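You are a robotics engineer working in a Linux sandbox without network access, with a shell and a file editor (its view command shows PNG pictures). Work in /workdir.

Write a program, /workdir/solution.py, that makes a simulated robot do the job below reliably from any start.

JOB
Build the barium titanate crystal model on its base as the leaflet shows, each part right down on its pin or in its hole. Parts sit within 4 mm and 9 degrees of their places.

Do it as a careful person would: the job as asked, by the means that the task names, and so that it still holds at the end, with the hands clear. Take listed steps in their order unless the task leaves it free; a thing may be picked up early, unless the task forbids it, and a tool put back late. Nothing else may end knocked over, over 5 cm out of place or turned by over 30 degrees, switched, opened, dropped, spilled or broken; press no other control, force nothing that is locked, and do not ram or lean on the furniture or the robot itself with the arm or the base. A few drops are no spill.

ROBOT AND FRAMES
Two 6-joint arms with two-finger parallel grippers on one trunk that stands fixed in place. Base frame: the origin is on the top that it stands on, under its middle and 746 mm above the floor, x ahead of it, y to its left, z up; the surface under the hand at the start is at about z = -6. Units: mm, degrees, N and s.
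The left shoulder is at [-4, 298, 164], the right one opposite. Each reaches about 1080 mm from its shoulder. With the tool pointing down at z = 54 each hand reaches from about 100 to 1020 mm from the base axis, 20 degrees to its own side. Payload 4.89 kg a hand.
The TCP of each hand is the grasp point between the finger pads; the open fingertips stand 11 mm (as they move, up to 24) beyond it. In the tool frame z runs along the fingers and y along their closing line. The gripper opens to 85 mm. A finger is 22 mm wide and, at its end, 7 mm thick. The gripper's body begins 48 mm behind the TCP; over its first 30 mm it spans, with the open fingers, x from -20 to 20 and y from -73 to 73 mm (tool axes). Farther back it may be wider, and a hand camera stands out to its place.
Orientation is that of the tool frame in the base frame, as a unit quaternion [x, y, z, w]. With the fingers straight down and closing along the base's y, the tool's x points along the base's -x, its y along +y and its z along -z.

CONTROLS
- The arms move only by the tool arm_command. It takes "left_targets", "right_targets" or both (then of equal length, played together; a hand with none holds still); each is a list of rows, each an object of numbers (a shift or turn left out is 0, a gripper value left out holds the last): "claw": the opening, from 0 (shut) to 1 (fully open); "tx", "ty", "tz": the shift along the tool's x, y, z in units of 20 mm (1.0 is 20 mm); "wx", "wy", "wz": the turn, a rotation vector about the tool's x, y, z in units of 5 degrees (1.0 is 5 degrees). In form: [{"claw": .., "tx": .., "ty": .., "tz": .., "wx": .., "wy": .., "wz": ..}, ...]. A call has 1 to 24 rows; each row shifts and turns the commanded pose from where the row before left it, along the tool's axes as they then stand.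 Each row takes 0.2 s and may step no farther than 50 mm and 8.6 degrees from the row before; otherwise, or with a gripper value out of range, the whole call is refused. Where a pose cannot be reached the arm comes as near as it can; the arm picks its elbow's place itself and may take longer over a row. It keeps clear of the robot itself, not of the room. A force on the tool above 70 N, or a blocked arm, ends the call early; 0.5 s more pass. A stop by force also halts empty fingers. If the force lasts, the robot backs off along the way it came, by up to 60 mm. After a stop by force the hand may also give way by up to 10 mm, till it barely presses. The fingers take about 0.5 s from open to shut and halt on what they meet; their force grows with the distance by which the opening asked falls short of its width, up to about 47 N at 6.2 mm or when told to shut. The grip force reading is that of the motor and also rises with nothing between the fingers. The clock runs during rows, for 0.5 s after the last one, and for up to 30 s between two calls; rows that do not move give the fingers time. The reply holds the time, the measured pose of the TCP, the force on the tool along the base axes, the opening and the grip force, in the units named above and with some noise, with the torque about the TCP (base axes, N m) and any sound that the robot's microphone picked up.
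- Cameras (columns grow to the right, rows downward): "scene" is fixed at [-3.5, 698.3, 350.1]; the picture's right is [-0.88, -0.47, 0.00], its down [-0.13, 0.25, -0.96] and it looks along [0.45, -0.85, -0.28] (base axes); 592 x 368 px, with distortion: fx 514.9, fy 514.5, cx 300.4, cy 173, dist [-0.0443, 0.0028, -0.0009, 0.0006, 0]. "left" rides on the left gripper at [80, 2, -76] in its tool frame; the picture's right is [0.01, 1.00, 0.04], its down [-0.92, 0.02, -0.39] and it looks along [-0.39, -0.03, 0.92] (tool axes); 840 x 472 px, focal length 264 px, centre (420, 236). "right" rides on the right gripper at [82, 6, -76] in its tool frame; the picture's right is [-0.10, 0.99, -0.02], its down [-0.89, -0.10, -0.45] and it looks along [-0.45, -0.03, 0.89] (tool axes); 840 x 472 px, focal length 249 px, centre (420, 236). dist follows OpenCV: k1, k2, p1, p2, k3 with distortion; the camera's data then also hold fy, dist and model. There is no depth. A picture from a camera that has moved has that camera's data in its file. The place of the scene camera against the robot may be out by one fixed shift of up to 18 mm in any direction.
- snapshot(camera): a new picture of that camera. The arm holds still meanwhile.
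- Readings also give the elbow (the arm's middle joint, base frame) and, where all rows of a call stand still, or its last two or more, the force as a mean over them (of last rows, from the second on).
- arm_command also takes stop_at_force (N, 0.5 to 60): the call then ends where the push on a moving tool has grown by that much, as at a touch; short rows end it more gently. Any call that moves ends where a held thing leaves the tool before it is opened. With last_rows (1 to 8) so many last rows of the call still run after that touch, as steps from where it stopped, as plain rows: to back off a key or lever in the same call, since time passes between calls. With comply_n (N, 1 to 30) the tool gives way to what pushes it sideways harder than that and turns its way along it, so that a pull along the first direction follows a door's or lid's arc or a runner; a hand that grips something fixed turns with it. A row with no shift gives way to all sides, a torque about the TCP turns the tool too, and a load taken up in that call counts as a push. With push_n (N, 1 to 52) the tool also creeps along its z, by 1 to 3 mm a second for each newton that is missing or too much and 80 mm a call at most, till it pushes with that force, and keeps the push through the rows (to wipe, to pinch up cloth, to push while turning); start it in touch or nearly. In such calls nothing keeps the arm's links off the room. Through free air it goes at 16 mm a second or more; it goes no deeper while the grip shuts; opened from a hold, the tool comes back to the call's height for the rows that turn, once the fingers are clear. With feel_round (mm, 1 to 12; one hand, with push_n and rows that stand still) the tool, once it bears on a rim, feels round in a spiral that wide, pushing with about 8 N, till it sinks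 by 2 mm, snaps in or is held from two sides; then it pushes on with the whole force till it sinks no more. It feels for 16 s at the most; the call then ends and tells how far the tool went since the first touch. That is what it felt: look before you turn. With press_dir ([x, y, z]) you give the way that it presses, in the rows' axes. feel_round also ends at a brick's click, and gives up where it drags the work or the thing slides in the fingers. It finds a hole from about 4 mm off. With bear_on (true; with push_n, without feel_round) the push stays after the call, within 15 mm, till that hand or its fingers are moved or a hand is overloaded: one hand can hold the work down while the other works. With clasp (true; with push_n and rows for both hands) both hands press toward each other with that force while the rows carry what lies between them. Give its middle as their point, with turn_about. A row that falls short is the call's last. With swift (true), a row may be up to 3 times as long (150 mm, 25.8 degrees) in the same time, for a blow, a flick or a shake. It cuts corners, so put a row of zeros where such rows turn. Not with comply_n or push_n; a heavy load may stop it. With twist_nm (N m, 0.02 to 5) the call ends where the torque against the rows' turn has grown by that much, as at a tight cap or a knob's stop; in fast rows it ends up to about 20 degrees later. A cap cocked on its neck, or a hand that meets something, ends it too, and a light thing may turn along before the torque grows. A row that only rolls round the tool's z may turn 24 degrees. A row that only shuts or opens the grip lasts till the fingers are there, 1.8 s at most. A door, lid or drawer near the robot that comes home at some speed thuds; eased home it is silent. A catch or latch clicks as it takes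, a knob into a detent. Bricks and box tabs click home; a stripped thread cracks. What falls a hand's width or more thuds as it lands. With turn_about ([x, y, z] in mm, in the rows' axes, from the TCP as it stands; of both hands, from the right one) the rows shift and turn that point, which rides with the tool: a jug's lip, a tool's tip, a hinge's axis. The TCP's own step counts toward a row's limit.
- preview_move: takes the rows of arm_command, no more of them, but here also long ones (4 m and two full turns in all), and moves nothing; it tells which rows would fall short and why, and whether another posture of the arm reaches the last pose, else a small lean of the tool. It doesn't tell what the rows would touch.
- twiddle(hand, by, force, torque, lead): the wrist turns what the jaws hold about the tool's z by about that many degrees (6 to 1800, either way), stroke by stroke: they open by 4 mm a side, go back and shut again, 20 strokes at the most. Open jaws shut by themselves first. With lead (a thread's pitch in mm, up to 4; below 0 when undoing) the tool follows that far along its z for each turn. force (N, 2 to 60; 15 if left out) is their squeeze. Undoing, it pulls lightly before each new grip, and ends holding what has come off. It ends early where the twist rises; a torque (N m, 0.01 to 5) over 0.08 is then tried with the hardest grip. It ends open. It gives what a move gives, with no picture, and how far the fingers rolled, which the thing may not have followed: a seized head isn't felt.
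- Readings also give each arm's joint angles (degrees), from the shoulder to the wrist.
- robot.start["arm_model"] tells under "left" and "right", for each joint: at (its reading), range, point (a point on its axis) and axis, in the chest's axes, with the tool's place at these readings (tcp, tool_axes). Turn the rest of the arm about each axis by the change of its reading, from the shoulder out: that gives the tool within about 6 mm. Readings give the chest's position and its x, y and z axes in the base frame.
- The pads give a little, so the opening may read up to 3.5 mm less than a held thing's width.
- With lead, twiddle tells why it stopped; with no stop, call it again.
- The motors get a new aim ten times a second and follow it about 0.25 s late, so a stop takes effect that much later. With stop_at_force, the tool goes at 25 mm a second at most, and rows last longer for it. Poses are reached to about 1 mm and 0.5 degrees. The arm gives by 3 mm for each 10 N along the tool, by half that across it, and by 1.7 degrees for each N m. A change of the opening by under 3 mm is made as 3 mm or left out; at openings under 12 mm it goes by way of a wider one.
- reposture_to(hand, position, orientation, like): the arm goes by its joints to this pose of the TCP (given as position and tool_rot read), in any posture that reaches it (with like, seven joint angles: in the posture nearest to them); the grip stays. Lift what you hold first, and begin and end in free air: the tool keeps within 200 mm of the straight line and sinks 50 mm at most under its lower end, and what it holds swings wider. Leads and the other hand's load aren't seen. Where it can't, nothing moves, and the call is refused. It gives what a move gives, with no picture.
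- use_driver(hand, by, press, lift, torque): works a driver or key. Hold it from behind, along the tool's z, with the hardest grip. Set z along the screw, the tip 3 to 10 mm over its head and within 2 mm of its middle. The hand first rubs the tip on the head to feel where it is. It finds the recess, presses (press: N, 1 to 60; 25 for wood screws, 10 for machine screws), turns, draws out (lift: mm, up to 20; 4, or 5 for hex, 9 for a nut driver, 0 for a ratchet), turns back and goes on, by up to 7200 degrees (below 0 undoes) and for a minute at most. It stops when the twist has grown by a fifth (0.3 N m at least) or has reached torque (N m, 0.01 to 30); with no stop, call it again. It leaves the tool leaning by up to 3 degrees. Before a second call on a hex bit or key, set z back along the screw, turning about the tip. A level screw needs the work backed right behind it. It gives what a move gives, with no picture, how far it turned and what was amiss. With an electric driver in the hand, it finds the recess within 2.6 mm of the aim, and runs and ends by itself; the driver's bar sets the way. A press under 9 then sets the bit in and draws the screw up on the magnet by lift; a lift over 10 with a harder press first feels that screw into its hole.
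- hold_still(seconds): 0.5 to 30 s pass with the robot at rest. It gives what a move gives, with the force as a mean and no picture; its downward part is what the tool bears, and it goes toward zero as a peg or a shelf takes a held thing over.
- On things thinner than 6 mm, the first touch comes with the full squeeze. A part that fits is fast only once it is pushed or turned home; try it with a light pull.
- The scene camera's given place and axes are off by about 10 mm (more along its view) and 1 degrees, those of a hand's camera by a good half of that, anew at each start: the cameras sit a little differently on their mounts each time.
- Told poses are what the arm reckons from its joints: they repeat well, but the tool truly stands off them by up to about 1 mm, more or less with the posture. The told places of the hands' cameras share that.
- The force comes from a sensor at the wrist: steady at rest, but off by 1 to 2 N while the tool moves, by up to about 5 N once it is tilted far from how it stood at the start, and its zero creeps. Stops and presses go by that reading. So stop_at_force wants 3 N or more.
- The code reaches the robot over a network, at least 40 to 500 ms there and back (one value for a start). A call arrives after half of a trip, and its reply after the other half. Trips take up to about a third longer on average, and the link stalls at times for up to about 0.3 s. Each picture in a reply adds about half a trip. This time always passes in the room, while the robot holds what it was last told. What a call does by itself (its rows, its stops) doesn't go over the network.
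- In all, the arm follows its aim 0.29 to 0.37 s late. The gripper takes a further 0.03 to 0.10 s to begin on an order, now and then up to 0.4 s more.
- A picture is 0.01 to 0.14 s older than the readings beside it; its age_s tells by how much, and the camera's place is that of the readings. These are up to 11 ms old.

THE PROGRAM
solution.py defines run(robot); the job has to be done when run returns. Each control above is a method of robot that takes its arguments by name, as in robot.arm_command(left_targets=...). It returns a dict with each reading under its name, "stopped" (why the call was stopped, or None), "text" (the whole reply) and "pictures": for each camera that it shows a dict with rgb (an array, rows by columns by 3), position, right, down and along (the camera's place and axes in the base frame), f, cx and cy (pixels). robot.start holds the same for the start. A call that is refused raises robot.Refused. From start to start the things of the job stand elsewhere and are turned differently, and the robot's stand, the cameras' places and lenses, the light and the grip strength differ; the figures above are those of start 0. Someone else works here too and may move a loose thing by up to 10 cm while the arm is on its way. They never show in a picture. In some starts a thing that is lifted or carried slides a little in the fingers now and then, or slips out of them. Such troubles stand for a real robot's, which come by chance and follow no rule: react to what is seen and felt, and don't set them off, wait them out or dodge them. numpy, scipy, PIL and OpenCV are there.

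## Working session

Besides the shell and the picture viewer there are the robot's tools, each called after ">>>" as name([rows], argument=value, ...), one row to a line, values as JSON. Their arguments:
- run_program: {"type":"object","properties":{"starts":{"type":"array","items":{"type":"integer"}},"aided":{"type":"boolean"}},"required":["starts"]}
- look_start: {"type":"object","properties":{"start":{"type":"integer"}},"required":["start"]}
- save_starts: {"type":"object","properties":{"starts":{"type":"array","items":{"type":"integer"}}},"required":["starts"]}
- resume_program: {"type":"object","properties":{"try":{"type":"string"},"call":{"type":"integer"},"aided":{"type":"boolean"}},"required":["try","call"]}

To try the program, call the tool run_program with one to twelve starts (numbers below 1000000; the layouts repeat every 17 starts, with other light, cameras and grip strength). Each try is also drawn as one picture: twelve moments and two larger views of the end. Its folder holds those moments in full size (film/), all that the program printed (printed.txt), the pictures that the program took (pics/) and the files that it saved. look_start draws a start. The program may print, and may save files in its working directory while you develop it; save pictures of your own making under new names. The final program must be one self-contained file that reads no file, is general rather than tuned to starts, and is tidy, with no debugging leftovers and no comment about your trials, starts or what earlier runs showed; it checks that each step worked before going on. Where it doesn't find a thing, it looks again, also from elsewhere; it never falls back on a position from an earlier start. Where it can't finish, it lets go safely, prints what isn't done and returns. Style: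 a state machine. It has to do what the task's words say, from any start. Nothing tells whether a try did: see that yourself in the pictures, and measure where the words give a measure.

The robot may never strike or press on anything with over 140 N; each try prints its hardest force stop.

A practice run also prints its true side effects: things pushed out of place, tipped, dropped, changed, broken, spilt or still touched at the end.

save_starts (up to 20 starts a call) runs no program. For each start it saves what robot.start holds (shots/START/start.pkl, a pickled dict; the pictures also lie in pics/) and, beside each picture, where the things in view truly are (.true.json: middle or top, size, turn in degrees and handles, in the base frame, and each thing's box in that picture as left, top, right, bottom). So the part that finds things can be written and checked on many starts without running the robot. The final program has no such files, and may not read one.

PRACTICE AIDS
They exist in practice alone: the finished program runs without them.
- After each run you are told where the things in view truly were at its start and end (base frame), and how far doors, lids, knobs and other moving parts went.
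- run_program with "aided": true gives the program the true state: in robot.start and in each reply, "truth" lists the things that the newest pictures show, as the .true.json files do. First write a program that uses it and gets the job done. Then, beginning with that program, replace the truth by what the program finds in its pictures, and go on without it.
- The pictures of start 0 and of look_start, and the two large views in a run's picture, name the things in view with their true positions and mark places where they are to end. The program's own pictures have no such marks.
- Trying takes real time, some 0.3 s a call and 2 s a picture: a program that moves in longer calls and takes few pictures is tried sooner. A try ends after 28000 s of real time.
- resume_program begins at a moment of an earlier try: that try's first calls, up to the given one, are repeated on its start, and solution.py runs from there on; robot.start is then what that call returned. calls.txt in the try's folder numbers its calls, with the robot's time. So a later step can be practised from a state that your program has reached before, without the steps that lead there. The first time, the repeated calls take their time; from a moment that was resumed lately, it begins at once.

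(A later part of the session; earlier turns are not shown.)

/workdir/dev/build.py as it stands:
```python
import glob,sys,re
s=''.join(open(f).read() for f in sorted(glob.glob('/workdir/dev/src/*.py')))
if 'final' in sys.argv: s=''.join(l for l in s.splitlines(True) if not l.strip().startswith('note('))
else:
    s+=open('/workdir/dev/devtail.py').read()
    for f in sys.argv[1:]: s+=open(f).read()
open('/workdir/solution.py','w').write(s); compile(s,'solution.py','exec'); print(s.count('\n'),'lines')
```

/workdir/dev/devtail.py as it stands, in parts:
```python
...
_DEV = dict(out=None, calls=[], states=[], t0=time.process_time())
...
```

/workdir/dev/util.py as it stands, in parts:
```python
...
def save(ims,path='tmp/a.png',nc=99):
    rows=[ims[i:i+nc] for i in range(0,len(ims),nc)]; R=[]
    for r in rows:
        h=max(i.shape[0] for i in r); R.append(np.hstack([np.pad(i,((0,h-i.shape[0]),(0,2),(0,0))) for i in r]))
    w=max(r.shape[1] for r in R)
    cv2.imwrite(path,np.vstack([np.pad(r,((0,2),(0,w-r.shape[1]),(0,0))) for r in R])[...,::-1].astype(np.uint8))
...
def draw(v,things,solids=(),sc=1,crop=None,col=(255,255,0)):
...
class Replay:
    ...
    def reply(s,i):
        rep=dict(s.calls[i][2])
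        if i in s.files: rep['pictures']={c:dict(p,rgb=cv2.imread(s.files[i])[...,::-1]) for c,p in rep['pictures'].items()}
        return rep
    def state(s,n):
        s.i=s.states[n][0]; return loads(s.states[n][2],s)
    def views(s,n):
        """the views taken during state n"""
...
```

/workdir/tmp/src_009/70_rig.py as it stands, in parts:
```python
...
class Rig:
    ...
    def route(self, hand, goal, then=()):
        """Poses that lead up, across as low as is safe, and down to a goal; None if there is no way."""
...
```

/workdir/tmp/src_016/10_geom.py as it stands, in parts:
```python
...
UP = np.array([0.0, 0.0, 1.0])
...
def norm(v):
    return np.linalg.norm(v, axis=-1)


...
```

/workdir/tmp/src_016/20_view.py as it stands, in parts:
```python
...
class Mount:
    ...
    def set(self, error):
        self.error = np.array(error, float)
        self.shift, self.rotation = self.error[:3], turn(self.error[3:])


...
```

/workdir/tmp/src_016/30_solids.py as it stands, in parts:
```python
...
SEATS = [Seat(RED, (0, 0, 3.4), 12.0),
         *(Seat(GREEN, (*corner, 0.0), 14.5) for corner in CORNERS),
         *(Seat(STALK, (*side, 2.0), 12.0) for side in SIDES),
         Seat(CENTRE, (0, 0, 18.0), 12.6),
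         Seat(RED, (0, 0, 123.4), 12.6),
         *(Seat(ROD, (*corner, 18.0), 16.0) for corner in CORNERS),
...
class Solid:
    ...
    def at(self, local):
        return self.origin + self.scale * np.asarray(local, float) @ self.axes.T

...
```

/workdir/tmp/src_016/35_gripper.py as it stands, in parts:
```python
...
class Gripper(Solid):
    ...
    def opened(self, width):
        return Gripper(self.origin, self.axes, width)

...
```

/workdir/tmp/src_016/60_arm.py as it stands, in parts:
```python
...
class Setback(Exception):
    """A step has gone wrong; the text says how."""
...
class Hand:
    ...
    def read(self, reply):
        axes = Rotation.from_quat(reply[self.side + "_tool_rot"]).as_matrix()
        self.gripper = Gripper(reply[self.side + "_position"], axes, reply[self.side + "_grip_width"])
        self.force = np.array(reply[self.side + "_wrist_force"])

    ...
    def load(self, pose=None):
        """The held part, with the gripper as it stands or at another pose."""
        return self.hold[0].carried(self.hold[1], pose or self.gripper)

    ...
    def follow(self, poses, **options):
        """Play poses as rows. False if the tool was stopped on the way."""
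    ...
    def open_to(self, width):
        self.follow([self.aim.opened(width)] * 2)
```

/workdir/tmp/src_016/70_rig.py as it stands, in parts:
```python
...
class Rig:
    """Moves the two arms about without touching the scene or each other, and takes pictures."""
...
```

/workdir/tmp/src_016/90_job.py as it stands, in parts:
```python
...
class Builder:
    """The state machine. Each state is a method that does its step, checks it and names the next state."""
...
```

View /workdir/runs/016_start151/film.png

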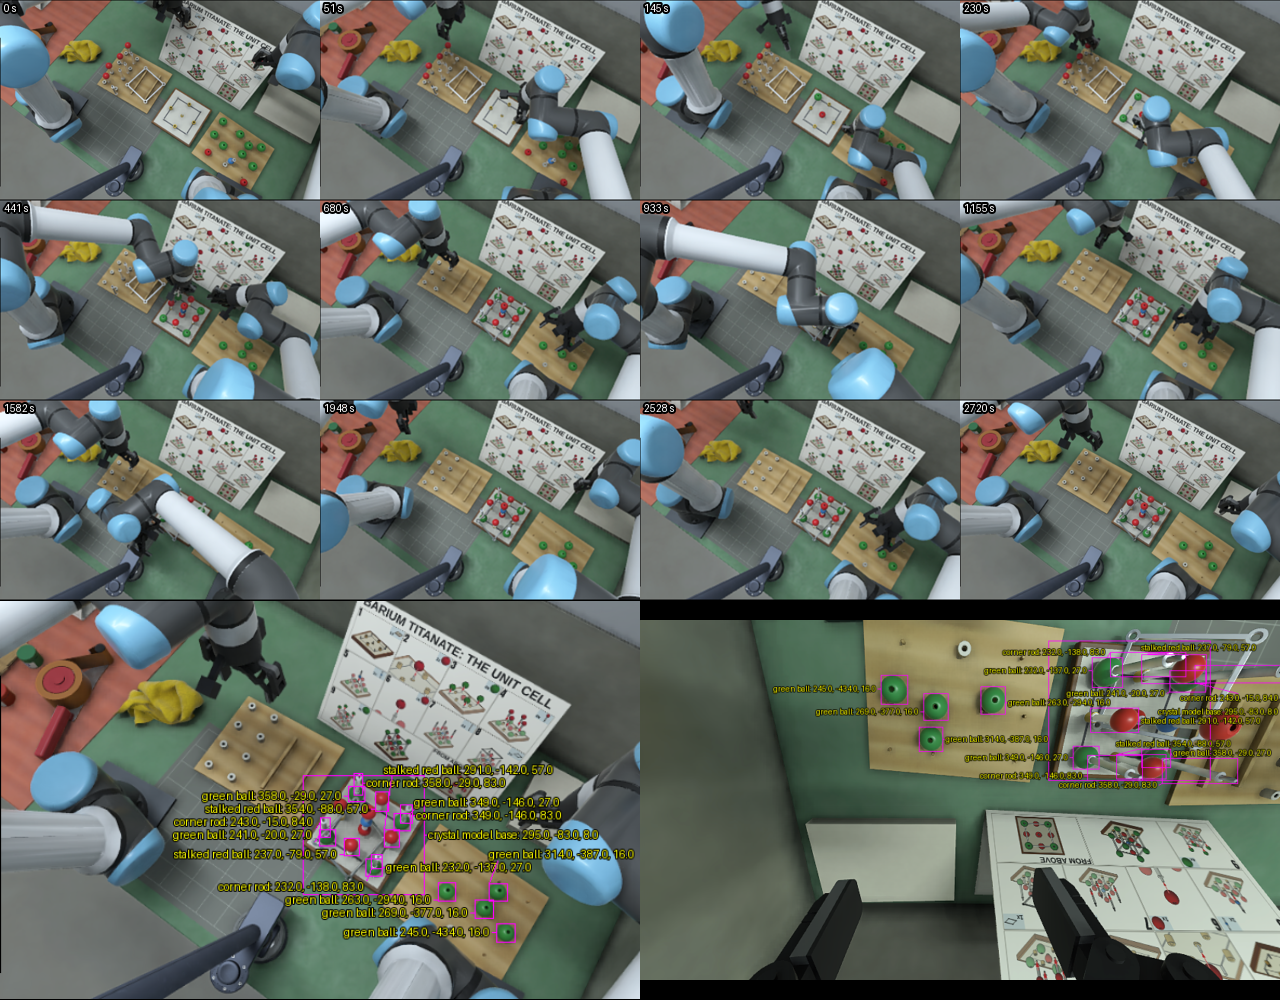

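```bash
cd /workdir && n=$(grep -n '!!' runs/016_start145/out.txt | sed -n 2p | cut -d: -f1); sed -n "$((n-10)),$((n+50))p" runs/016_start145/out.txt | cut -c1-250 | sed 's/err \[.*\] F/F/'; cat dev/util.py; cat dev/rv.py
```

```text
[465] neighbours gr1.00 gr1.00
[466] left 4 t 723.80 [323.87 158.07  89.36] F [0.6 0.6 1. ] w 50.00 None 
[467] sighted green ball [ 0.27  0.18 -0.05] 0.92 64 0.01 [-0.  0. -1.] 49.73
[467] neighbours gr0.91 gr0.95
[467] == GRASP 18 #115 cpu 154
[468] left 11 t 727.70 [324.14 158.25  34.3 ] F [0.3 0.5 1. ] w 50.00 None 
[469] left 2 t 729.50 [324.13 158.3   34.33] F [0.4 1.  0.8] w 33.20 None 
[470] left 5 t 731.20 [324.09 158.33  62.44] F [ 0.4  0.9 -0.2] w 33.20 None 
[470] == CARRY 18 #116 cpu 154
[472] left 18 t 732.80 [307.76 -88.61 188.9 ] F [0.6 0.4 0.4] w 0.00 stopped in row 4 (left hand): the held thing left the tool; the commanded pose is now the measured one 
[472] !! the left arm was stopped on its way 
[472] == RECOVER 18 #117 cpu 154
[474] left 7 t 737.00 [323.8 158.4 185.6] F [0.3 0.8 1.2] w 0.00 None 
[474] == SURVEY 18 #118 cpu 154
[476] left 7 t 739.30 [491.33 106.87 218.79] F [-3.4  2.8  1. ] w 85.00 None 
[479] left 11 t 742.50 [341.92  86.82 259.57] F [0.5 0.2 1. ] w 85.00 None 
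[482] left 10 t 745.50 [270.43 145.1  211.47] F [ 1.6 -0.1  1.1] w 85.00 None 
[485] left 14 t 749.40 [349.93 216.21 261.63] F [-0.2  0.1  0.6] w 85.00 None 
[486] tray [349.08 128.72   5.91] 0.87
[486] evidence green ball [323.67 159.02  21.28] 1.35
[486] [323.88 158.17   5.91] 4 [('BallTray', 1), ('RodTray', -167)] lacking [] tilted
[486] == APPROACH 18 #119 cpu 156
[488] left 14 t 754.90 [323.55 159.02 171.58] F [0.1 1.2 0.8] w 50.40 None 
[489] sighted green ball [ 0.3  -0.46  0.  ] 1.00 64 0.00 [ 0.  0. -1.] 49.73
[489] neighbours gr1.00 gr1.00
[490] left 4 t 756.60 [323.86 158.56  89.59] F [-0.1  0.4  1.6] w 50.40 None 
[491] sighted green ball [ 0.39  0.22 -0.06] 0.94 64 -0.00 [-0. -0. -1.] 49.73
[491] neighbours gr0.97 gr0.94
[491] == GRASP 18 #120 cpu 157
[492] left 11 t 760.50 [324.25 158.78  34.54] F [-0.2  0.6  1.1] w 50.40 None 
[493] left 2 t 762.00 [324.26 158.75  34.59] F [-0.3  0.2  1.8] w 31.50 None 
[494] left 5 t 763.60 [324.27 158.77  62.68] F [0.2 0.7 0.3] w 31.50 None 
[494] == CARRY 18 #121 cpu 157
[496] left 18 t 768.20 [307.81 -88.63 188.87] F [0.  1.1 0.6] w 31.50 None 
[496] == ALIGN 18 #122 cpu 157
[498] base [ 0.14 -0.26 -0.16] 0.97 113 [-0.4  -0.04 -0.23] 0.98 113
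[498] load [ 0.5  -0.12 -0.48] [-0.03  0.36 -0.  ] 0.86 83
[498] bearer [ 0.33 -0.46  0.  ] 0.28 0.77 158
[498] == INSERT 18 #123 cpu 158
[499] left 14 t 772.90 [308.58 -89.22 154.23] F [0.  1.4 6.3] w 31.50 None 
[499] depth0 [ 0.12 -0.28  0.07]
[501] base [ 0.  -0.4  0.3] 0.96 102 [-0.54  0.25 -0.06] 0.99 112
[501] load [ 0.29 -0.38 -0.24] [-0.01  0.1  -0.  ] 0.89 84
[501] offset [ 0.15 -0.7   0.01] 0.21
[501] == RELEASE 18 #124 cpu 158
[502] left 2 t 775.80 [308.59 -89.25 154.53] F [0.6 0.7 1.4] w 50.00 None 
[503] left 5 t 777.50 [308.63 -89.33 210.36] F [0.3 0.8 0. ] w 50.00 None 
[505] base [-0.18  0.14 -0.33] 1.00 122 [-0.54  0.63 -0.32] 0.99 112
[505] shown green ball 0.88 98
[505] offset [ 0.43 -0.61 -0.45] 1.21
[505] == APPROACH 19 #125 cpu 159
[507] left 10 t 781.40 [341.17  52.87 171.38] F [-0.1 -0.4  0.5] w 50.00 None 
[508] sighted green ball [ 0.11  0.02 -0.01] 0.98 64 -60.00 [ 0.  0. -1.] 49.73
[508] neighbours gr1.00
[509] left 4 t 783.10 [341.28  52.87  89.57] F [-0.1  0.1  0.6] w 50.00 None 
[510] sighted green ball [-0.19 -0.1  -0.01] 0.89 64 -60.00 [-0.  0. -1.] 49.73
[510] neighbours gr0.89
[510] == GRASP 19 #126 cpu 160
[511] left 11 t 786.90 [341.1   52.76  34.56] F [0.6 0.5 1. ] w 50.00 None 
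[512] left 2 t 788.40 [341.19  52.77  34.48] F [0.3 0.3 1.2] w 32.50 None 
[513] left 5 t 790.10 [341.25  52.78  62.49] F [-0.7  0.6 -0.6] w 32.50 None 
import pickle,sys,json,glob,os
for f in sorted(glob.glob('/workdir/dev/src/*.py')): exec(compile(open(f).read(),f,'exec'))
exec(open('/workdir/dev/devtail.py').read())
def loadpic(path,mount):
    p=json.load(open(path.replace('.png','.json'))); p['rgb']=cv2.imread(path)[...,::-1].copy(); return View(p,mount)
def mounts0():
    o=pickle.load(open('/workdir/tmp/cal0.pkl','rb')); M={}
    for s in o: M[s]=Mount(); M[s].set(o[s][1][:len(M[s].error)])
    return M
def side_rect(v,p,z0,z1,w=22,sc=8,k=1.0):
    d=np.array(p,float)-v.eye; d[2]=0; t=np.cross(unit(d),UP)
    us=np.arange(-w,w,1/sc); zs=np.arange(z1,z0,-1/sc)
    P=np.array(p)+k*(us[None,:,None]*t+zs[:,None,None]*UP)
    im=cv2.remap(v.rgb,v.project(P).astype(np.float32),None,cv2.INTER_CUBIC).clip(0,255).astype(np.uint8)
    for z in range(int(np.ceil(z0)),int(z1)+1):
        y=int(round((z1-z)*sc)); cv2.line(im,(0,y),(14 if z%5==0 else 5,y),(255,255,0),1)
        if z%5==0: cv2.putText(im,str(z),(16,y+4),0,.4,(255,255,0),1); im[min(y,len(im)-1),::8]=(255,255,0)
    for u in range(-w,w+1):
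        x=int(round((u+w)*sc)); cv2.line(im,(x,0),(x,14 if u%5==0 else 5),(255,255,0),1)
        if u%5==0: im[::8,min(x,im.shape[1]-1)]=(255,255,0) if u else (255,0,255)
    return im
def top_rect(v,c,w,sc=4,grid=10):
    us=np.arange(-w,w,1/sc); P=np.array(c,float)-us[:,None,None]*np.array([1,0,0])-us[None,:,None]*np.array([0,1,0])
    im=cv2.remap(v.rgb,v.project(P).astype(np.float32),None,cv2.INTER_CUBIC).clip(0,255).astype(np.uint8)
    for u in range(-(w//grid)*grid,w,grid):
        x=int(round((u+w)*sc)); im[::6,x]=(255,255,0); im[x,::6]=(255,255,0)
        if u%(2*grid)==0: cv2.putText(im,str(int(c[1]-u)),(x-12,10),0,.35,(255,0,255),1); cv2.putText(im,str(int(c[0]-u)),(0,x+3),0,.35,(255,0,255),1)
    return im
def save(ims,path='tmp/a.png',nc=99):
    rows=[ims[i:i+nc] for i in range(0,len(ims),nc)]; R=[]
    for r in rows:
        h=max(i.shape[0] for i in r); R.append(np.hstack([np.pad(i,((0,h-i.shape[0]),(0,2),(0,0))) for i in r]))
    w=max(r.shape[1] for r in R)
    cv2.imwrite(path,np.vstack([np.pad(r,((0,2),(0,w-r.shape[1]),(0,0))) for r in R])[...,::-1].astype(np.uint8))
S6=(1,3,4,5,6,8,9,10,11,13,15,16)
def data6(s):
    L=pickle.load(open(f'/workdir/runs/006_start{s}/log.pkl','rb')); C=pickle.load(open('/workdir/tmp/cal6.pkl','rb'))[s]
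    M={}
    for side in C: M[side]=Mount(); M[side].set(C[side][0]); M[side].gains=C[side][1]
    def V(tag,side=None): return [View(l['pic'],M[l['side']],[Gripper(*h) for h in l['hands'].values()]) for l in L if l['tag']==tag and side in (None,l['side'])]
    T={}
    for l in L:
        for t in l['truth']: T[(t['name'],tuple(t['centre']))]=t
    return V,Base(*C['right'][2:]),list(T.values())
def draw(v,things,solids=(),sc=1,crop=None,col=(255,255,0)):
    im=cv2.resize(v.rgb,None,fx=sc,fy=sc,interpolation=cv2.INTER_CUBIC).clip(0,255).astype(np.uint8)
    for t in things:
        for o in t.outlines(v.eye):
            px=v.project(o.points[v.sees(o.points,[t,*solids])])
            for u,w in np.round((px+.5)*sc-.5).astype(int): im[w,u]=col
    if crop is not None:
        c=(v.project(np.array(crop[0],float))*sc).astype(int); w,h=crop[1:]
        im=np.pad(im,((h,h),(w,w),(0,0))); c=np.clip(c,0,[im.shape[1]-2*w,im.shape[0]-2*h]); im=im[c[1]:c[1]+2*h,c[0]:c[0]+2*w]
    return im

class Replay:
    class Refused(Exception): pass
    def __init__(s,folder):
        s.folder=folder; s.calls,s.states=pickle.load(open(folder+'/rec.pkl','rb')); s.i=0
        fs=sorted((f for f in glob.glob(folder+'/pics/*.png') if not os.path.basename(f).startswith('000_')),key=lambda f:int(os.path.basename(f).split('_')[0]))
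        idx=[i for i,c in enumerate(s.calls) if c[0]=='snapshot']; s.files=dict(zip(idx,fs[-len(idx):]))
    def reply(s,i):
        rep=dict(s.calls[i][2])
        if i in s.files: rep['pictures']={c:dict(p,rgb=cv2.imread(s.files[i])[...,::-1]) for c,p in rep['pictures'].items()}
        return rep
    def state(s,n):
        s.i=s.states[n][0]; return loads(s.states[n][2],s)
    def views(s,n):
        """the views taken during state n"""
        b=s.state(min(n+1,len(s.states)-1)); out=[]
        for i in range(s.states[n][0],s.states[n+1][0] if n+1<len(s.states) else len(s.calls)):
            if i in s.files:
                j=max(j for j in range(i) if s.calls[j][0]=='arm_command')
                for h in b.rig.hands: h.read(s.calls[j][2])
                (c,p),=s.reply(i)['pictures'].items(); h=b.rig.hands[c=='right']
                out.append(View(p,h.mount,[x for h in b.rig.hands for x in h.silhouette()])); out[-1].side=c
        return out
    def __getattr__(s,name):
        if name.startswith('_'): raise AttributeError(name)
        def call(**k):
            assert s.calls[s.i][0]==name,('diverged',s.i,name); s.i+=1; return s.reply(s.i-1)
        return call
def stereo_of(R,n):
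    """registered last two views of state n, and the builder after it"""
    vs=R.views(n)[-2:]; b=R.state(n+1); p=b.hand.load() if b.hand.hold else b.scene.placed[b.seat]
    vs.sort(key=lambda v:v.side==b.hand.side)
    th=fit_base(b.scene.base,vs[0],[*b.scene.things(b.scene.base),p]); vs[0].offset=b.scene.base.origin-th.thing.origin
    return vs,b,p
exec(open('dev/util.py').read())
import time
# replay surveys: rv.py run n [n...]
note=lambda *a:print('  ',*['%.2f'%x if isinstance(x,float) else x for x in a]) if a[0] not in('tray','offset','follow base') else 0
R=Replay('runs/'+sys.argv[1])
for n in map(int,sys.argv[2:]):
    vs=R.views(n); b=R.state(n); sc=b.scene; t=time.time(); sc.review(vs,b.to_survey[0]); print(n,b.to_survey[0],[k.name for k in sc.lacking().elements()],'%.0fs'%(time.time()-t))
save([draw(v,sc.loose,sc.things(),sc=.9)[::-1,::-1] for v in vs],nc=2)
```

```bash
cd /workdir && cat > dev/t23.py <<'E'
exec(open('dev/util.py').read())
note=lambda *a:0
R=Replay('runs/016_start151'); vs=R.views(97); b=R.state(98); sc=b.scene
save([draw(v,[],sc=2,crop=(sc.base.at(90*UP),330,260))[::-1,::-1] for v in vs],nc=2)
print(R.calls[383][2]['text'][-600:]); print(R.calls[384][2]['text'][-300:])
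E
python dev/t23.py
```

```text
.6, 49.5]
left_elbow: [134.1, 306.1, 566.9]
right_position: [540.3, -195.6, 219.9]
right_tool_rot: [0.0, 1.0, -0.001, 0.0]
right_wrist_force: [0.1, 0.3, 0.3]
right_moment: [-0.06, 0.02, 0.01]
right_grip_width: 20.5
right_grip_force: 0.0
right_joint angles: [10.4, 5.6, 0.0, 103.0, 108.6, 90.1, 10.4]
right_elbow: [99.0, -406.0, 586.9]
left joints allow a turn about the tool's z of: [220.0, -120.0]
chest position: [0.1, 0.0, 163.9]
chest axes: [[1.0, 0.0, 0.0], [0.0, 1.0, 0.0], [0.0, 0.0, 1.0]]
stopped in row 22 (left hand): the held thing left the tool; the commanded pose is now the measured one
n force: [0.01, 0.34, 0.34]
right_moment: [-0.09, 0.0, 0.0]
right_grip_width: 20.5
right_grip_force: 0.0
right_joint angles: [10.4, 5.6, 0.0, 103.0, 108.6, 90.1, 10.4]
right_elbow: [99.0, -406.0, 586.9]
chest position: [0.1, 0.0, 163.9]
chest axes: [[1.0, 0.0, 0.0], [0.0, 1.0, 0.0], [0.0, 0.0, 1.0]]
```

View /workdir/tmp/a.png

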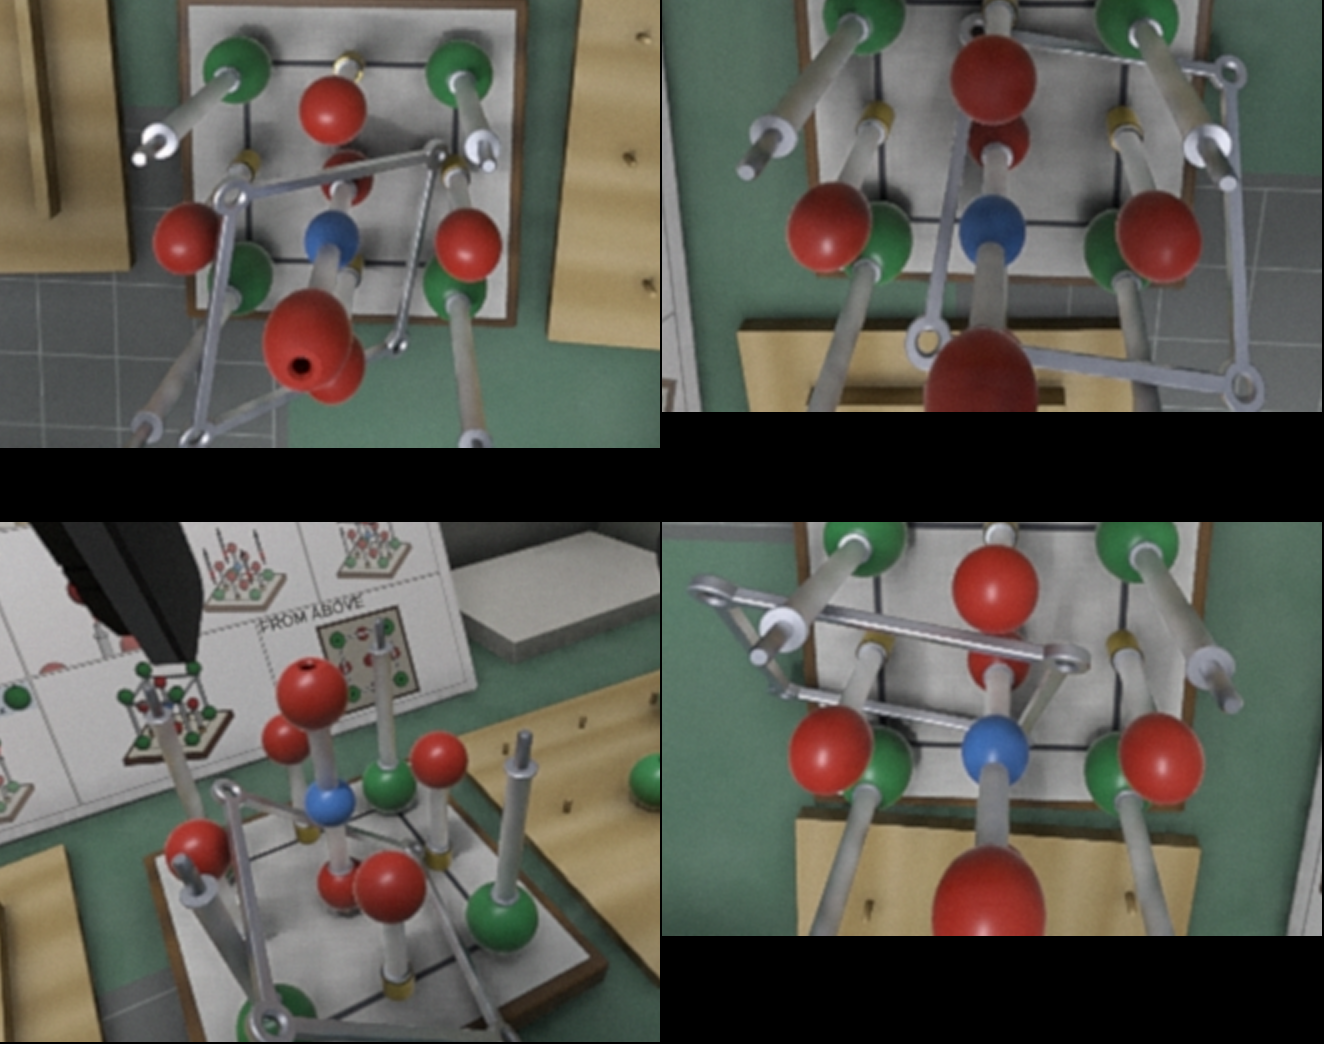

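```bash
cd /workdir
cat > tmp/h_slip.py <<'E'

Builder.PATIENCE = 5
_PLAN = {(372,20):[0,1,2,3,4,10], (302,-35):[5,6,7,8], (380,-115):[9,10,16,17], (345,-159):[11,12,13,14], (381,-28):[15,16,17,18,19],
         (339,-64):[1,2,3,4,16,17,18,19], (396,6):[11,12,13,14,15], (295,-84):[0,2,4,9,10,12]}
_slip = dict(done=set(), armed=False, rng=None)
_carry, _drive = Builder.carry, Rig.drive
def carry(self):
    key = min(_PLAN, key=lambda k: norm(self.scene.base.origin[:2] - k)); n = SEATS.index(self.seat)
    _slip['rng'] = _slip['rng'] or np.random.default_rng(int(abs(self.scene.base.origin.sum()) * 1000))
    _slip['armed'] = n in _PLAN[key] and n not in _slip['done']; _slip['done'].add(n); _slip['n'] = n
    return _carry(self)
def drive(self, hand, route):
    if not (_slip['armed'] and hand.hold): return _drive(self, hand, route)
    _slip['armed'] = False; k = int(_slip['rng'].integers(1, len(route) - 2)); w = hand.gripper.width + 14
    first = max(k + 3 - 24, 0)
    if first: hand.follow(route[:first])
    hand.follow([*route[first:k], *(p.opened(w) for p in route[k:k + 3])]); hand.open_to(0)
    print('DROP', _slip['n'], hand.load().kind.name, (hand.load(route[k + 1]).centre - self.scene.base.origin).round(), len(_DEV['calls']))
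    note('!! DROP', _slip['n'])
    raise Setback('slip')
Builder.carry, Rig.drive = carry, drive
E
python dev/build.py tmp/h_slip.py; for d in runs/016_* runs/013_*; do n=$(grep -n 'ALIGN 15 ' $d/out.txt | head -1 | cut -d: -f1); [ -n "$n" ] && sed -n "$((n-1)),$((n+5))p" $d/out.txt | grep -E 'load' | cut -c1-120; done
```

```text
2096 lines
[397] load [-0.82  0.44  0.47] [-0.05  0.02 -0.  ] 0.78 372
[394] load [ 0.85  0.61 -0.03] [ 0.08 -0.07  0.  ] 0.71 339
[393] load [0.49 0.76 0.31] [ 0.81 -0.3  -0.  ] 0.70 315
[408] load [-0.75 -0.21  0.17] [-0.43  0.2  -0.  ] 0.74 391
[384] load [ 0.54 -0.26  0.55] [ 0.12 -0.18 -0.  ] 0.71 368
[384] load [-0.69  0.78  0.46] [ 0.15 -0.25  0.  ] 0.68 318
[405] load [-0.6  -0.56  0.12] [-0.01 -0.11 -0.  ] 0.69 390
[378] load [-0.14 -0.21  0.49] [-0.04 -0.35  0.  ] 0.72 333
[418] load [ 0.71 -0.21  0.01] [ 0.11 -0.06  0.  ] 0.74 389
[382] load [ 0.7  -0.74 -0.31] [-0.22 -0.28 -0.  ] 0.76 404
[401] load [0.06 0.54 1.05] [-0.    0.34  0.  ] 0.71 378
[459] load [0.04 0.18 0.19] [ 0.19 -0.08  0.  ] 0.68 366
```

>>> run_program(starts=[139,141,142,145,146,147,149,151], aided=true)

```text
start 139: the program ran to its end; ended at 1507 s after 862 calls; force stops 0; side effects: none; picture: runs/017_start139/film.png
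truly, at the start (base frame, mm): crystal model base middle [372.0, 20.0, 11.0], turned -97.0 degrees; green ball middle [282.0, 410.0, 19.0], turned 150.0 degrees; green ball middle [332.0, 392.0, 19.0], turned -32.0 degrees; corner rod middle [256.0, -283.0, 56.0], turned 37.0 degrees; green ball middle [255.0, 355.0, 19.0], turned -84.0 degrees; green ball middle [342.0, 338.0, 19.0], turned -145.0 degrees; corner rod middle [278.0, -301.0, 56.0], turned -83.0 degrees; green ball middle [276.0, 259.0, 19.0], turned -78.0 degrees; green ball middle [324.0, 289.0, 19.0], turned 170.0 degrees; corner rod middle [344.0, -328.0, 56.0], turned 19.0 degrees; green ball middle [261.0, 214.0, 19.0], turned 176.0 degrees; green ball middle [330.0, 187.0, 19.0], turned -127.0 degrees; corner rod middle [409.0, -284.0, 56.0], turned -134.0 degrees; stalked red ball middle [247.0, -363.0, 48.0], turned -91.0 degrees; stalked red ball middle [283.0, -366.0, 46.0], turned -45.0 degrees; stalked red ball middle [360.0, -364.0, 48.0], turned -91.0 degrees
truly, at the end (base frame, mm): crystal model base middle [372.0, 20.0, 11.0], turned -97.0 degrees; green ball middle [323.0, 82.0, 143.0], turned -105.0 degrees; green ball middle [422.0, -43.0, 143.0], turned 102.0 degrees; corner rod middle [322.0, 82.0, 84.0], turned 68.0 degrees; green ball middle [322.0, 82.0, 30.0], turned -76.0 degrees; green ball middle [421.0, -43.0, 30.0], turned -71.0 degrees; corner rod middle [309.0, -30.0, 84.0], turned -81.0 degrees; green ball middle [309.0, -30.0, 30.0], turned -33.0 degrees; green ball middle [435.0, 69.0, 143.0], turned 158.0 degrees; corner rod middle [435.0, 69.0, 84.0], turned 20.0 degrees; green ball middle [434.0, 69.0, 30.0], turned 168.0 degrees; green ball middle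 [309.0, -31.0, 143.0], turned -143.0 degrees; corner rod middle [422.0, -43.0, 84.0], turned -134.0 degrees; stalked red ball middle [378.0, 76.0, 58.0], turned 164.0 degrees; stalked red ball middle [428.0, 13.0, 58.0], turned -15.0 degrees; stalked red ball middle [315.0, 26.0, 58.0], turned -31.0 degrees
DROP 0 drilled red ball [ 24. 175.  33.] 69
carry: slip
DROP 1 green ball [-24. 122.  51.] 115
carry: slip
DROP 2 green ball [-36. 166.  70.] 165
carry: slip
DROP 3 green ball [-47. 147.  76.] 211
carry: slip
DROP 4 green ball [-77. 185.  76.] 255
carry: slip
approach: a green ball is no longer where it was
DROP 10 drilled red ball [  9.  55. 162.] 432
carry: slip
The model is built.

start 141: the program ran to its end; ended at 646 s after 387 calls; force stops 0; side effects: cell side was dropped, not set down; picture: runs/017_start141/film.png
truly, at the start (base frame, mm): crystal model base middle [302.0, -35.0, 17.0], turned -81.0 degrees; green ball middle [431.0, -370.0, 25.0], turned -178.0 degrees; green ball middle [381.0, -387.0, 25.0], turned -130.0 degrees; corner rod middle [397.0, 276.0, 65.0], turned -140.0 degrees; green ball middle [417.0, -321.0, 25.0], turned -128.0 degrees; green ball middle [361.0, -319.0, 25.0], turned 174.0 degrees; corner rod middle [325.0, 284.0, 67.0], turned 100.0 degrees; green ball middle [384.0, -263.0, 25.0], turned -43.0 degrees; green ball middle [335.0, -264.0, 25.0], turned 0.0 degrees; corner rod middle [266.0, 274.0, 67.0], turned 100.0 degrees; green ball middle [396.0, -207.0, 25.0], turned 16.0 degrees; green ball middle [323.0, -195.0, 25.0], turned -161.0 degrees; corner rod middle [207.0, 264.0, 67.0], turned 100.0 degrees; stalked red ball middle [350.0, 368.0, 53.0], turned 180.0 degrees;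 stalked red ball middle [314.0, 348.0, 55.0], turned 100.0 degrees; stalked red ball middle [255.0, 338.0, 55.0], turned 100.0 degrees
truly, at the end (base frame, mm): crystal model base middle [303.0, -34.0, 17.0], turned -81.0 degrees; green ball middle [431.0, -370.0, 25.0], turned -178.0 degrees; green ball middle [354.0, 34.0, 36.0], turned -130.0 degrees; corner rod middle [397.0, 276.0, 65.0], turned -140.0 degrees; green ball middle [253.0, -102.0, 36.0], turned -108.0 degrees; green ball middle [361.0, -319.0, 25.0], turned 174.0 degrees; corner rod middle [325.0, 284.0, 67.0], turned 100.0 degrees; green ball middle [384.0, -263.0, 25.0], turned -43.0 degrees; green ball middle [235.0, 17.0, 36.0], turned 17.0 degrees; corner rod middle [266.0, 274.0, 67.0], turned 100.0 degrees; green ball middle [317.0, -214.0, 25.0], turned 11.0 degrees; green ball middle [372.0, -84.0, 36.0], turned -161.0 degrees; corner rod middle [206.0, 264.0, 67.0], turned 100.0 degrees; stalked red ball middle [354.0, 104.0, 30.0], turned -154.0 degrees; stalked red ball middle [362.0, -25.0, 66.0], turned 114.0 degrees; stalked red ball middle [258.0, -25.0, 30.0], turned -170.0 degrees
DROP 5 stalked red ball [ 56. 121. 104.] 178
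carry: slip
DROP 6 stalked red ball [ -9.  59. 107.] 224
carry: slip
DROP 7 stalked red ball [-17.   0. 117.] 307
carry: slip
approach: no stalked red ball is within reach
approach: no stalked red ball is within reach
approach: no stalked red ball is within reach
approach: no stalked red ball is within reach
approach: no stalked red ball is within reach
Not fitted: stalked red ball, stalked red ball, blue centre ball, drilled red ball, corner rod, corner rod, corner rod, corner rod, square frame, green ball, green ball, green ball, green ball

start 142: the program ran to its end; ended at 1972 s after 985 calls; force stops 0; side effects: cell high was dropped, not set down; picture: runs/017_start142/film.png
truly, at the start (base frame, mm): crystal model base middle [380.0, -115.0, 10.0], turned -72.0 degrees; green ball middle [424.0, -496.0, 18.0], turned 59.0 degrees; green ball middle [353.0, -508.0, 18.0], turned -152.0 degrees; corner rod middle [441.0, 224.0, 56.0], turned 91.0 degrees; green ball middle [421.0, -403.0, 18.0], turned 13.0 degrees; green ball middle [380.0, -421.0, 18.0], turned -31.0 degrees; corner rod middle [376.0, 236.0, 55.0], turned -21.0 degrees; green ball middle [414.0, -346.0, 18.0], turned -157.0 degrees; green ball middle [368.0, -359.0, 18.0], turned -169.0 degrees; corner rod middle [318.0, 237.0, 55.0], turned 72.0 degrees; green ball middle [443.0, -283.0, 18.0], turned -28.0 degrees; green ball middle [395.0, -285.0, 18.0], turned 158.0 degrees; corner rod middle [258.0, 240.0, 55.0], turned 3.0 degrees; stalked red ball middle [411.0, 287.0, 44.0], turned -106.0 degrees; stalked red ball middle [371.0, 291.0, 44.0], turned -74.0 degrees; stalked red ball middle [315.0, 277.0, 44.0], turned 98.0 degrees
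truly, at the end (base frame, mm): crystal model base middle [380.0, -116.0, 10.0], turned -72.0 degrees; green ball middle [451.0, -152.0, 28.0], turned 59.0 degrees; green ball middle [343.0, -186.0, 28.0], turned 143.0 degrees; corner rod middle [450.0, -152.0, 82.0], turned 91.0 degrees; green ball middle [311.0, -79.0, 140.0], turned 73.0 degrees; green ball middle [310.0, -79.0, 28.0], turned -45.0 degrees; corner rod middle [343.0, -186.0, 82.0], turned -22.0 degrees; green ball middle [417.0, -45.0, 140.0], turned -127.0 degrees; green ball middle [374.0, -198.0, 28.0], turned -118.0 degrees; corner rod middle [417.0, -45.0, 82.0], turned 72.0 degrees; green ball middle [451.0, -152.0, 140.0], turned -87.0 degrees; green ball middle [417.0, -45.0, 28.0], turned 157.0 degrees; corner rod middle [310.0, -79.0, 82.0], turned 3.0 degrees; stalked red ball middle [433.0, -99.0, 56.0], turned -107.0 degrees; stalked red ball middle [397.0, -169.0, 56.0], turned -47.0 degrees; stalked red ball middle [327.0, -133.0, 56.0], turned 143.0 degrees
DROP 9 blue centre ball [ -72. -269.  128.] 266
carry: slip
approach: no blue centre ball is within reach
approach: no blue centre ball is within reach
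DROP 10 drilled red ball [ -7. -27. 161.] 653
carry: slip
DROP 16 green ball [ 19. -44. 185.] 810
carry: slip
DROP 17 green ball [  64. -151.  160.] 858
carry: slip
approach: no green ball is within reach
approach: no green ball is within reach
approach: no green ball is within reach
approach: no green ball is within reach
approach: no green ball is within reach
approach: no green ball is within reach
Not fitted: green ball

start 145: the program ran to its end; ended at 779 s after 475 calls; force stops 0; side effects: none; picture: runs/017_start145/film.png
truly, at the start (base frame, mm): crystal model base middle [345.0, -159.0, 14.0], turned -106.0 degrees; green ball middle [259.0, 235.0, 21.0], turned 24.0 degrees; green ball middle [325.0, 236.0, 21.0], turned -167.0 degrees; corner rod middle [247.0, -493.0, 58.0], turned 115.0 degrees; green ball middle [255.0, 170.0, 21.0], turned 19.0 degrees; green ball middle [323.0, 159.0, 21.0], turned 126.0 degrees; corner rod middle [268.0, -470.0, 58.0], turned -13.0 degrees; green ball middle [276.0, 95.0, 21.0], turned -7.0 degrees; green ball middle [338.0, 113.0, 21.0], turned -41.0 degrees; corner rod middle [318.0, -500.0, 58.0], turned 29.0 degrees; green ball middle [278.0, 29.0, 21.0], turned 15.0 degrees; green ball middle [341.0, 53.0, 21.0], turned -125.0 degrees; corner rod middle [359.0, -461.0, 58.0], turned -39.0 degrees; stalked red ball middle [234.0, -559.0, 49.0], turned -77.0 degrees; stalked red ball middle [288.0, -547.0, 49.0], turned -77.0 degrees; stalked red ball middle [327.0, -529.0, 48.0], turned 164.0 degrees
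truly, at the end (base frame, mm): crystal model base middle [345.0, -159.0, 14.0], turned -106.0 degrees; green ball middle [276.0, -197.0, 32.0], turned 39.0 degrees; green ball middle [115.0, -185.0, 12.0], turned 120.0 degrees; corner rod middle [446.0, -378.0, 2.0], turned -33.0 degrees; green ball middle [307.0, -89.0, 32.0], turned 32.0 degrees; green ball middle [323.0, 159.0, 21.0], turned 126.0 degrees; corner rod middle [268.0, -470.0, 58.0], turned -13.0 degrees; green ball middle [383.0, -228.0, 32.0], turned -6.0 degrees; green ball middle [338.0, 113.0, 21.0], turned -41.0 degrees; corner rod middle [414.0, -121.0, 85.0], turned 28.0 degrees; green ball middle [415.0, -121.0, 32.0], turned 15.0 degrees; green ball middle [340.0, 53.0, 21.0], turned -125.0 degrees; corner rod middle [467.0, -251.0, 2.0], turned -172.0 degrees; stalked red ball middle [330.0, -212.0, 60.0], turned -77.0 degrees; stalked red ball middle [399.0, -174.0, 60.0], turned -77.0 degrees; stalked red ball middle [292.0, -143.0, 60.0], turned -136.0 degrees
carry: the left arm was stopped on its way
DROP 11 corner rod [  42. -132.  156.] 334
carry: slip
DROP 12 corner rod [ -30. -201.  186.] 403
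carry: slip
approach: no corner rod is within reach
approach: no corner rod is within reach
approach: no corner rod is within reach
approach: no corner rod is within reach
approach: no corner rod is within reach
Not fitted: corner rod, corner rod, corner rod, square frame, green ball, green ball, green ball, green ball

start 146: the program ran to its end; ended at 1294 s after 699 calls; force stops 0; side effects: cell low was dropped, not set down; picture: runs/017_start146/film.png
truly, at the start (base frame, mm): crystal model base middle [381.0, -28.0, 14.0], turned -91.0 degrees; green ball middle [232.0, -214.0, 22.0], turned 16.0 degrees; green ball middle [301.0, -218.0, 22.0], turned -62.0 degrees; corner rod middle [298.0, 201.0, 62.0], turned -97.0 degrees; green ball middle [229.0, -261.0, 22.0], turned 172.0 degrees; green ball middle [286.0, -264.0, 22.0], turned -23.0 degrees; corner rod middle [355.0, 193.0, 62.0], turned -97.0 degrees; green ball middle [246.0, -340.0, 22.0], turned 26.0 degrees; green ball middle [302.0, -327.0, 22.0], turned 31.0 degrees; corner rod middle [412.0, 186.0, 62.0], turned -97.0 degrees; green ball middle [221.0, -415.0, 22.0], turned -161.0 degrees; green ball middle [309.0, -419.0, 22.0], turned -99.0 degrees; corner rod middle [448.0, 182.0, 60.0], turned -33.0 degrees; stalked red ball middle [290.0, 139.0, 51.0], turned -97.0 degrees; stalked red ball middle [347.0, 132.0, 51.0], turned -97.0 degrees; stalked red ball middle [382.0, 140.0, 49.0], turned -26.0 degrees
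truly, at the end (base frame, mm): crystal model base middle [381.0, -27.0, 14.0], turned -91.0 degrees; green ball middle [440.0, 28.0, 147.0], turned 75.0 degrees; green ball middle [438.0, -86.0, 33.0], turned -91.0 degrees; corner rod middle [323.0, -83.0, 87.0], turned -98.0 degrees; green ball middle [438.0, -87.0, 147.0], turned 97.0 degrees; green ball middle [326.0, 31.0, 33.0], turned 6.0 degrees; corner rod middle [325.0, 31.0, 87.0], turned -98.0 degrees; green ball middle [331.0, -158.0, 12.0], turned -120.0 degrees; green ball middle [323.0, -83.0, 33.0], turned -13.0 degrees; corner rod middle [440.0, 28.0, 87.0], turned -98.0 degrees; green ball middle [482.0, -182.0, 13.0], turned -24.0 degrees; green ball middle [440.0, 28.0, 33.0], turned -84.0 degrees; corner rod middle [438.0, -87.0, 87.0], turned -34.0 degrees; stalked red ball middle [324.0, -26.0, 61.0], turned -127.0 degrees; stalked red ball middle [380.0, -85.0, 61.0], turned -125.0 degrees; stalked red ball middle [383.0, 30.0, 61.0], turned -26.0 degrees
DROP 15 square frame [ 19. 318. 173.] 377
carry: slip
DROP 16 green ball [ 17. -23. 187.] 425
carry: slip
DROP 17 green ball [  13. -124.  162.] 501
carry: slip
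survey: the right arm was stopped on its way
survey: the right arm was stopped on its way
DROP 18 green ball [-51. -84. 162.] 695
carry: slip
Not fitted: green ball, green ball

start 147: the program ran to its end; ended at 1758 s after 879 calls; force stops 0; side effects: none; picture: runs/017_start147/film.png
truly, at the start (base frame, mm): crystal model base middle [339.0, -64.0, 9.0], turned -85.0 degrees; green ball middle [494.0, -454.0, 17.0], turned 127.0 degrees; green ball middle [406.0, -456.0, 17.0], turned 130.0 degrees; corner rod middle [441.0, 286.0, 56.0], turned 27.0 degrees; green ball middle [493.0, -386.0, 17.0], turned -115.0 degrees; green ball middle [399.0, -390.0, 17.0], turned -147.0 degrees; corner rod middle [361.0, 292.0, 56.0], turned 134.0 degrees; green ball middle [477.0, -329.0, 17.0], turned 173.0 degrees; green ball middle [398.0, -319.0, 17.0], turned 174.0 degrees; corner rod middle [282.0, 272.0, 56.0], turned -18.0 degrees; green ball middle [473.0, -254.0, 17.0], turned -51.0 degrees; green ball middle [424.0, -228.0, 17.0], turned -141.0 degrees; corner rod middle [251.0, 234.0, 56.0], turned -86.0 degrees; stalked red ball middle [421.0, 328.0, 45.0], turned -67.0 degrees; stalked red ball middle [369.0, 325.0, 45.0], turned -134.0 degrees; stalked red ball middle [284.0, 352.0, 45.0], turned 71.0 degrees
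truly, at the end (base frame, mm): crystal model base middle [338.0, -63.0, 9.0], turned -85.0 degrees; green ball middle [402.0, -117.0, 145.0], turned -41.0 degrees; green ball middle [275.0, -10.0, 28.0], turned -151.0 degrees; corner rod middle [285.0, -126.0, 84.0], turned 26.0 degrees; green ball middle [458.0, -345.0, 17.0], turned -159.0 degrees; green ball middle [285.0, -127.0, 28.0], turned 164.0 degrees; corner rod middle [391.0, 0.0, 84.0], turned 135.0 degrees; green ball middle [391.0, 0.0, 145.0], turned -30.0 degrees; green ball middle [402.0, -117.0, 28.0], turned -171.0 degrees; corner rod middle [402.0, -117.0, 84.0], turned -17.0 degrees; green ball middle [391.0, 0.0, 28.0], turned -51.0 degrees; green ball middle [311.0, -99.0, 28.0], turned 165.0 degrees; corner rod middle [275.0, -10.0, 84.0], turned -86.0 degrees; stalked red ball middle [334.0, -5.0, 57.0], turned -37.0 degrees; stalked red ball middle [343.0, -122.0, 57.0], turned 166.0 degrees; stalked red ball middle [397.0, -59.0, 57.0], turned 71.0 degrees
DROP 1 green ball [  65. -306.   76.] 93
carry: slip
DROP 2 green ball [ 128. -242.   76.] 140
carry: slip
DROP 3 green ball [-63.  53.  70.] 184
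carry: slip
DROP 4 green ball [-42. -90.  76.] 235
carry: slip
DROP 16 green ball [  92. -107.  165.] 519
carry: slip
DROP 17 green ball [  53. -209.  165.] 622
carry: slip
Not fitted: green ball, green ball

start 149: the program ran to its end; ended at 2589 s after 1343 calls; force stops 0; side effects: none; picture: runs/017_start149/film.png
truly, at the start (base frame, mm): crystal model base middle [396.0, 6.0, 12.0], turned -87.0 degrees; green ball middle [251.0, 399.0, 20.0], turned -2.0 degrees; green ball middle [329.0, 397.0, 20.0], turned -62.0 degrees; corner rod middle [276.0, -305.0, 60.0], turned -85.0 degrees; green ball middle [282.0, 314.0, 20.0], turned 85.0 degrees; green ball middle [329.0, 318.0, 20.0], turned -59.0 degrees; corner rod middle [352.0, -285.0, 58.0], turned -151.0 degrees; green ball middle [249.0, 263.0, 20.0], turned 102.0 degrees; green ball middle [323.0, 234.0, 20.0], turned 79.0 degrees; corner rod middle [392.0, -295.0, 60.0], turned -85.0 degrees; green ball middle [237.0, 197.0, 20.0], turned -97.0 degrees; green ball middle [311.0, 165.0, 20.0], turned 47.0 degrees; corner rod middle [465.0, -274.0, 58.0], turned 79.0 degrees; stalked red ball middle [282.0, -368.0, 49.0], turned -85.0 degrees; stalked red ball middle [328.0, -388.0, 47.0], turned -82.0 degrees; stalked red ball middle [373.0, -369.0, 47.0], turned 9.0 degrees
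truly, at the end (base frame, mm): crystal model base middle [397.0, 6.0, 12.0], turned -87.0 degrees; green ball middle [251.0, 398.0, 20.0], turned -2.0 degrees; green ball middle [329.0, 397.0, 20.0], turned -62.0 degrees; corner rod middle [458.0, -49.0, 86.0], turned -85.0 degrees; green ball middle [458.0, -49.0, 31.0], turned 85.0 degrees; green ball middle [451.0, 67.0, 31.0], turned -63.0 degrees; corner rod middle [451.0, 67.0, 86.0], turned -151.0 degrees; green ball middle [342.0, -55.0, 31.0], turned 103.0 degrees; green ball middle [323.0, 234.0, 20.0], turned 79.0 degrees; corner rod middle [336.0, 61.0, 86.0], turned 7.0 degrees; green ball middle [336.0, 61.0, 31.0], turned -97.0 degrees; green ball middle [311.0, 165.0, 20.0], turned 47.0 degrees; corner rod middle [515.0, 82.0, 1.0], turned -176.0 degrees; stalked red ball middle [455.0, 8.0, 60.0], turned -55.0 degrees; stalked red ball middle [339.0, 3.0, 60.0], turned -52.0 degrees; stalked red ball middle [399.0, -52.0, 60.0], turned -37.0 degrees
DROP 11 corner rod [ 55.  61. 188.] 308
carry: slip
DROP 12 corner rod [  -4. -293.  108.] 396
carry: slip
DROP 13 corner rod [ -12. -247.  188.] 509
carry: slip
approach: no corner rod is within reach
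approach: no corner rod is within reach
approach: no corner rod is within reach
approach: no corner rod is within reach
approach: no corner rod is within reach
approach: no corner rod is within reach
approach: no corner rod is within reach
approach: no corner rod is within reach
approach: no corner rod is within reach
Not fitted: corner rod, square frame, green ball, green ball, green ball, green ball

start 151: the program ran to its end; ended at 739 s after 426 calls; force stops 0; side effects: cell centre was dropped, not set down; picture: runs/017_start151/film.png
truly, at the start (base frame, mm): crystal model base middle [295.0, -84.0, 8.0], turned -95.0 degrees; green ball middle [333.0, -436.0, 16.0], turned 83.0 degrees; green ball middle [245.0, -434.0, 16.0], turned 166.0 degrees; corner rod middle [411.0, 233.0, 55.0], turned 149.0 degrees; green ball middle [314.0, -387.0, 16.0], turned 137.0 degrees; green ball middle [269.0, -377.0, 16.0], turned 80.0 degrees; corner rod middle [356.0, 232.0, 55.0], turned -64.0 degrees; green ball middle [342.0, -337.0, 16.0], turned -112.0 degrees; green ball middle [263.0, -294.0, 16.0], turned -147.0 degrees; corner rod middle [319.0, 235.0, 57.0], turned 88.0 degrees; green ball middle [357.0, -251.0, 16.0], turned -149.0 degrees; green ball middle [287.0, -241.0, 16.0], turned -98.0 degrees; corner rod middle [241.0, 221.0, 55.0], turned 1.0 degrees; stalked red ball middle [451.0, 281.0, 44.0], turned 8.0 degrees; stalked red ball middle [385.0, 283.0, 44.0], turned 73.0 degrees; stalked red ball middle [322.0, 299.0, 46.0], turned 88.0 degrees
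truly, at the end (base frame, mm): crystal model base middle [296.0, -85.0, 8.0], turned -95.0 degrees; green ball middle [247.0, -169.0, 27.0], turned 19.0 degrees; green ball middle [245.0, -434.0, 16.0], turned 166.0 degrees; corner rod middle [411.0, 233.0, 55.0], turned 149.0 degrees; green ball middle [233.0, -138.0, 27.0], turned -117.0 degrees; green ball middle [269.0, -377.0, 16.0], turned 80.0 degrees; corner rod middle [356.0, 232.0, 55.0], turned -64.0 degrees; green ball middle [242.0, -21.0, 27.0], turned -156.0 degrees; green ball middle [263.0, -294.0, 16.0], turned -147.0 degrees; corner rod middle [319.0, 235.0, 57.0], turned 88.0 degrees; green ball middle [359.0, -31.0, 27.0], turned -148.0 degrees; green ball middle [350.0, -148.0, 27.0], turned -127.0 degrees; corner rod middle [241.0, 221.0, 55.0], turned 1.0 degrees; stalked red ball middle [301.0, -26.0, 57.0], turned 8.0 degrees; stalked red ball middle [291.0, -143.0, 57.0], turned 73.0 degrees; stalked red ball middle [237.0, -80.0, 57.0], turned 58.0 degrees
DROP 0 drilled red ball [ -62. -119.   49.] 71
carry: slip
DROP 2 green ball [ 38. -87.  47.] 148
carry: slip
DROP 4 green ball [-63. -54.  76.] 217
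carry: slip
DROP 9 blue centre ball [  0.  -0. 135.] 347
carry: slip
approach: no drilled red ball is within reach
approach: no drilled red ball is within reach
approach: no drilled red ball is within reach
approach: no drilled red ball is within reach
approach: no drilled red ball is within reach
Not fitted: drilled red ball, corner rod, corner rod, corner rod, corner rod, square frame, green ball, green ball, green ball, green ball
```

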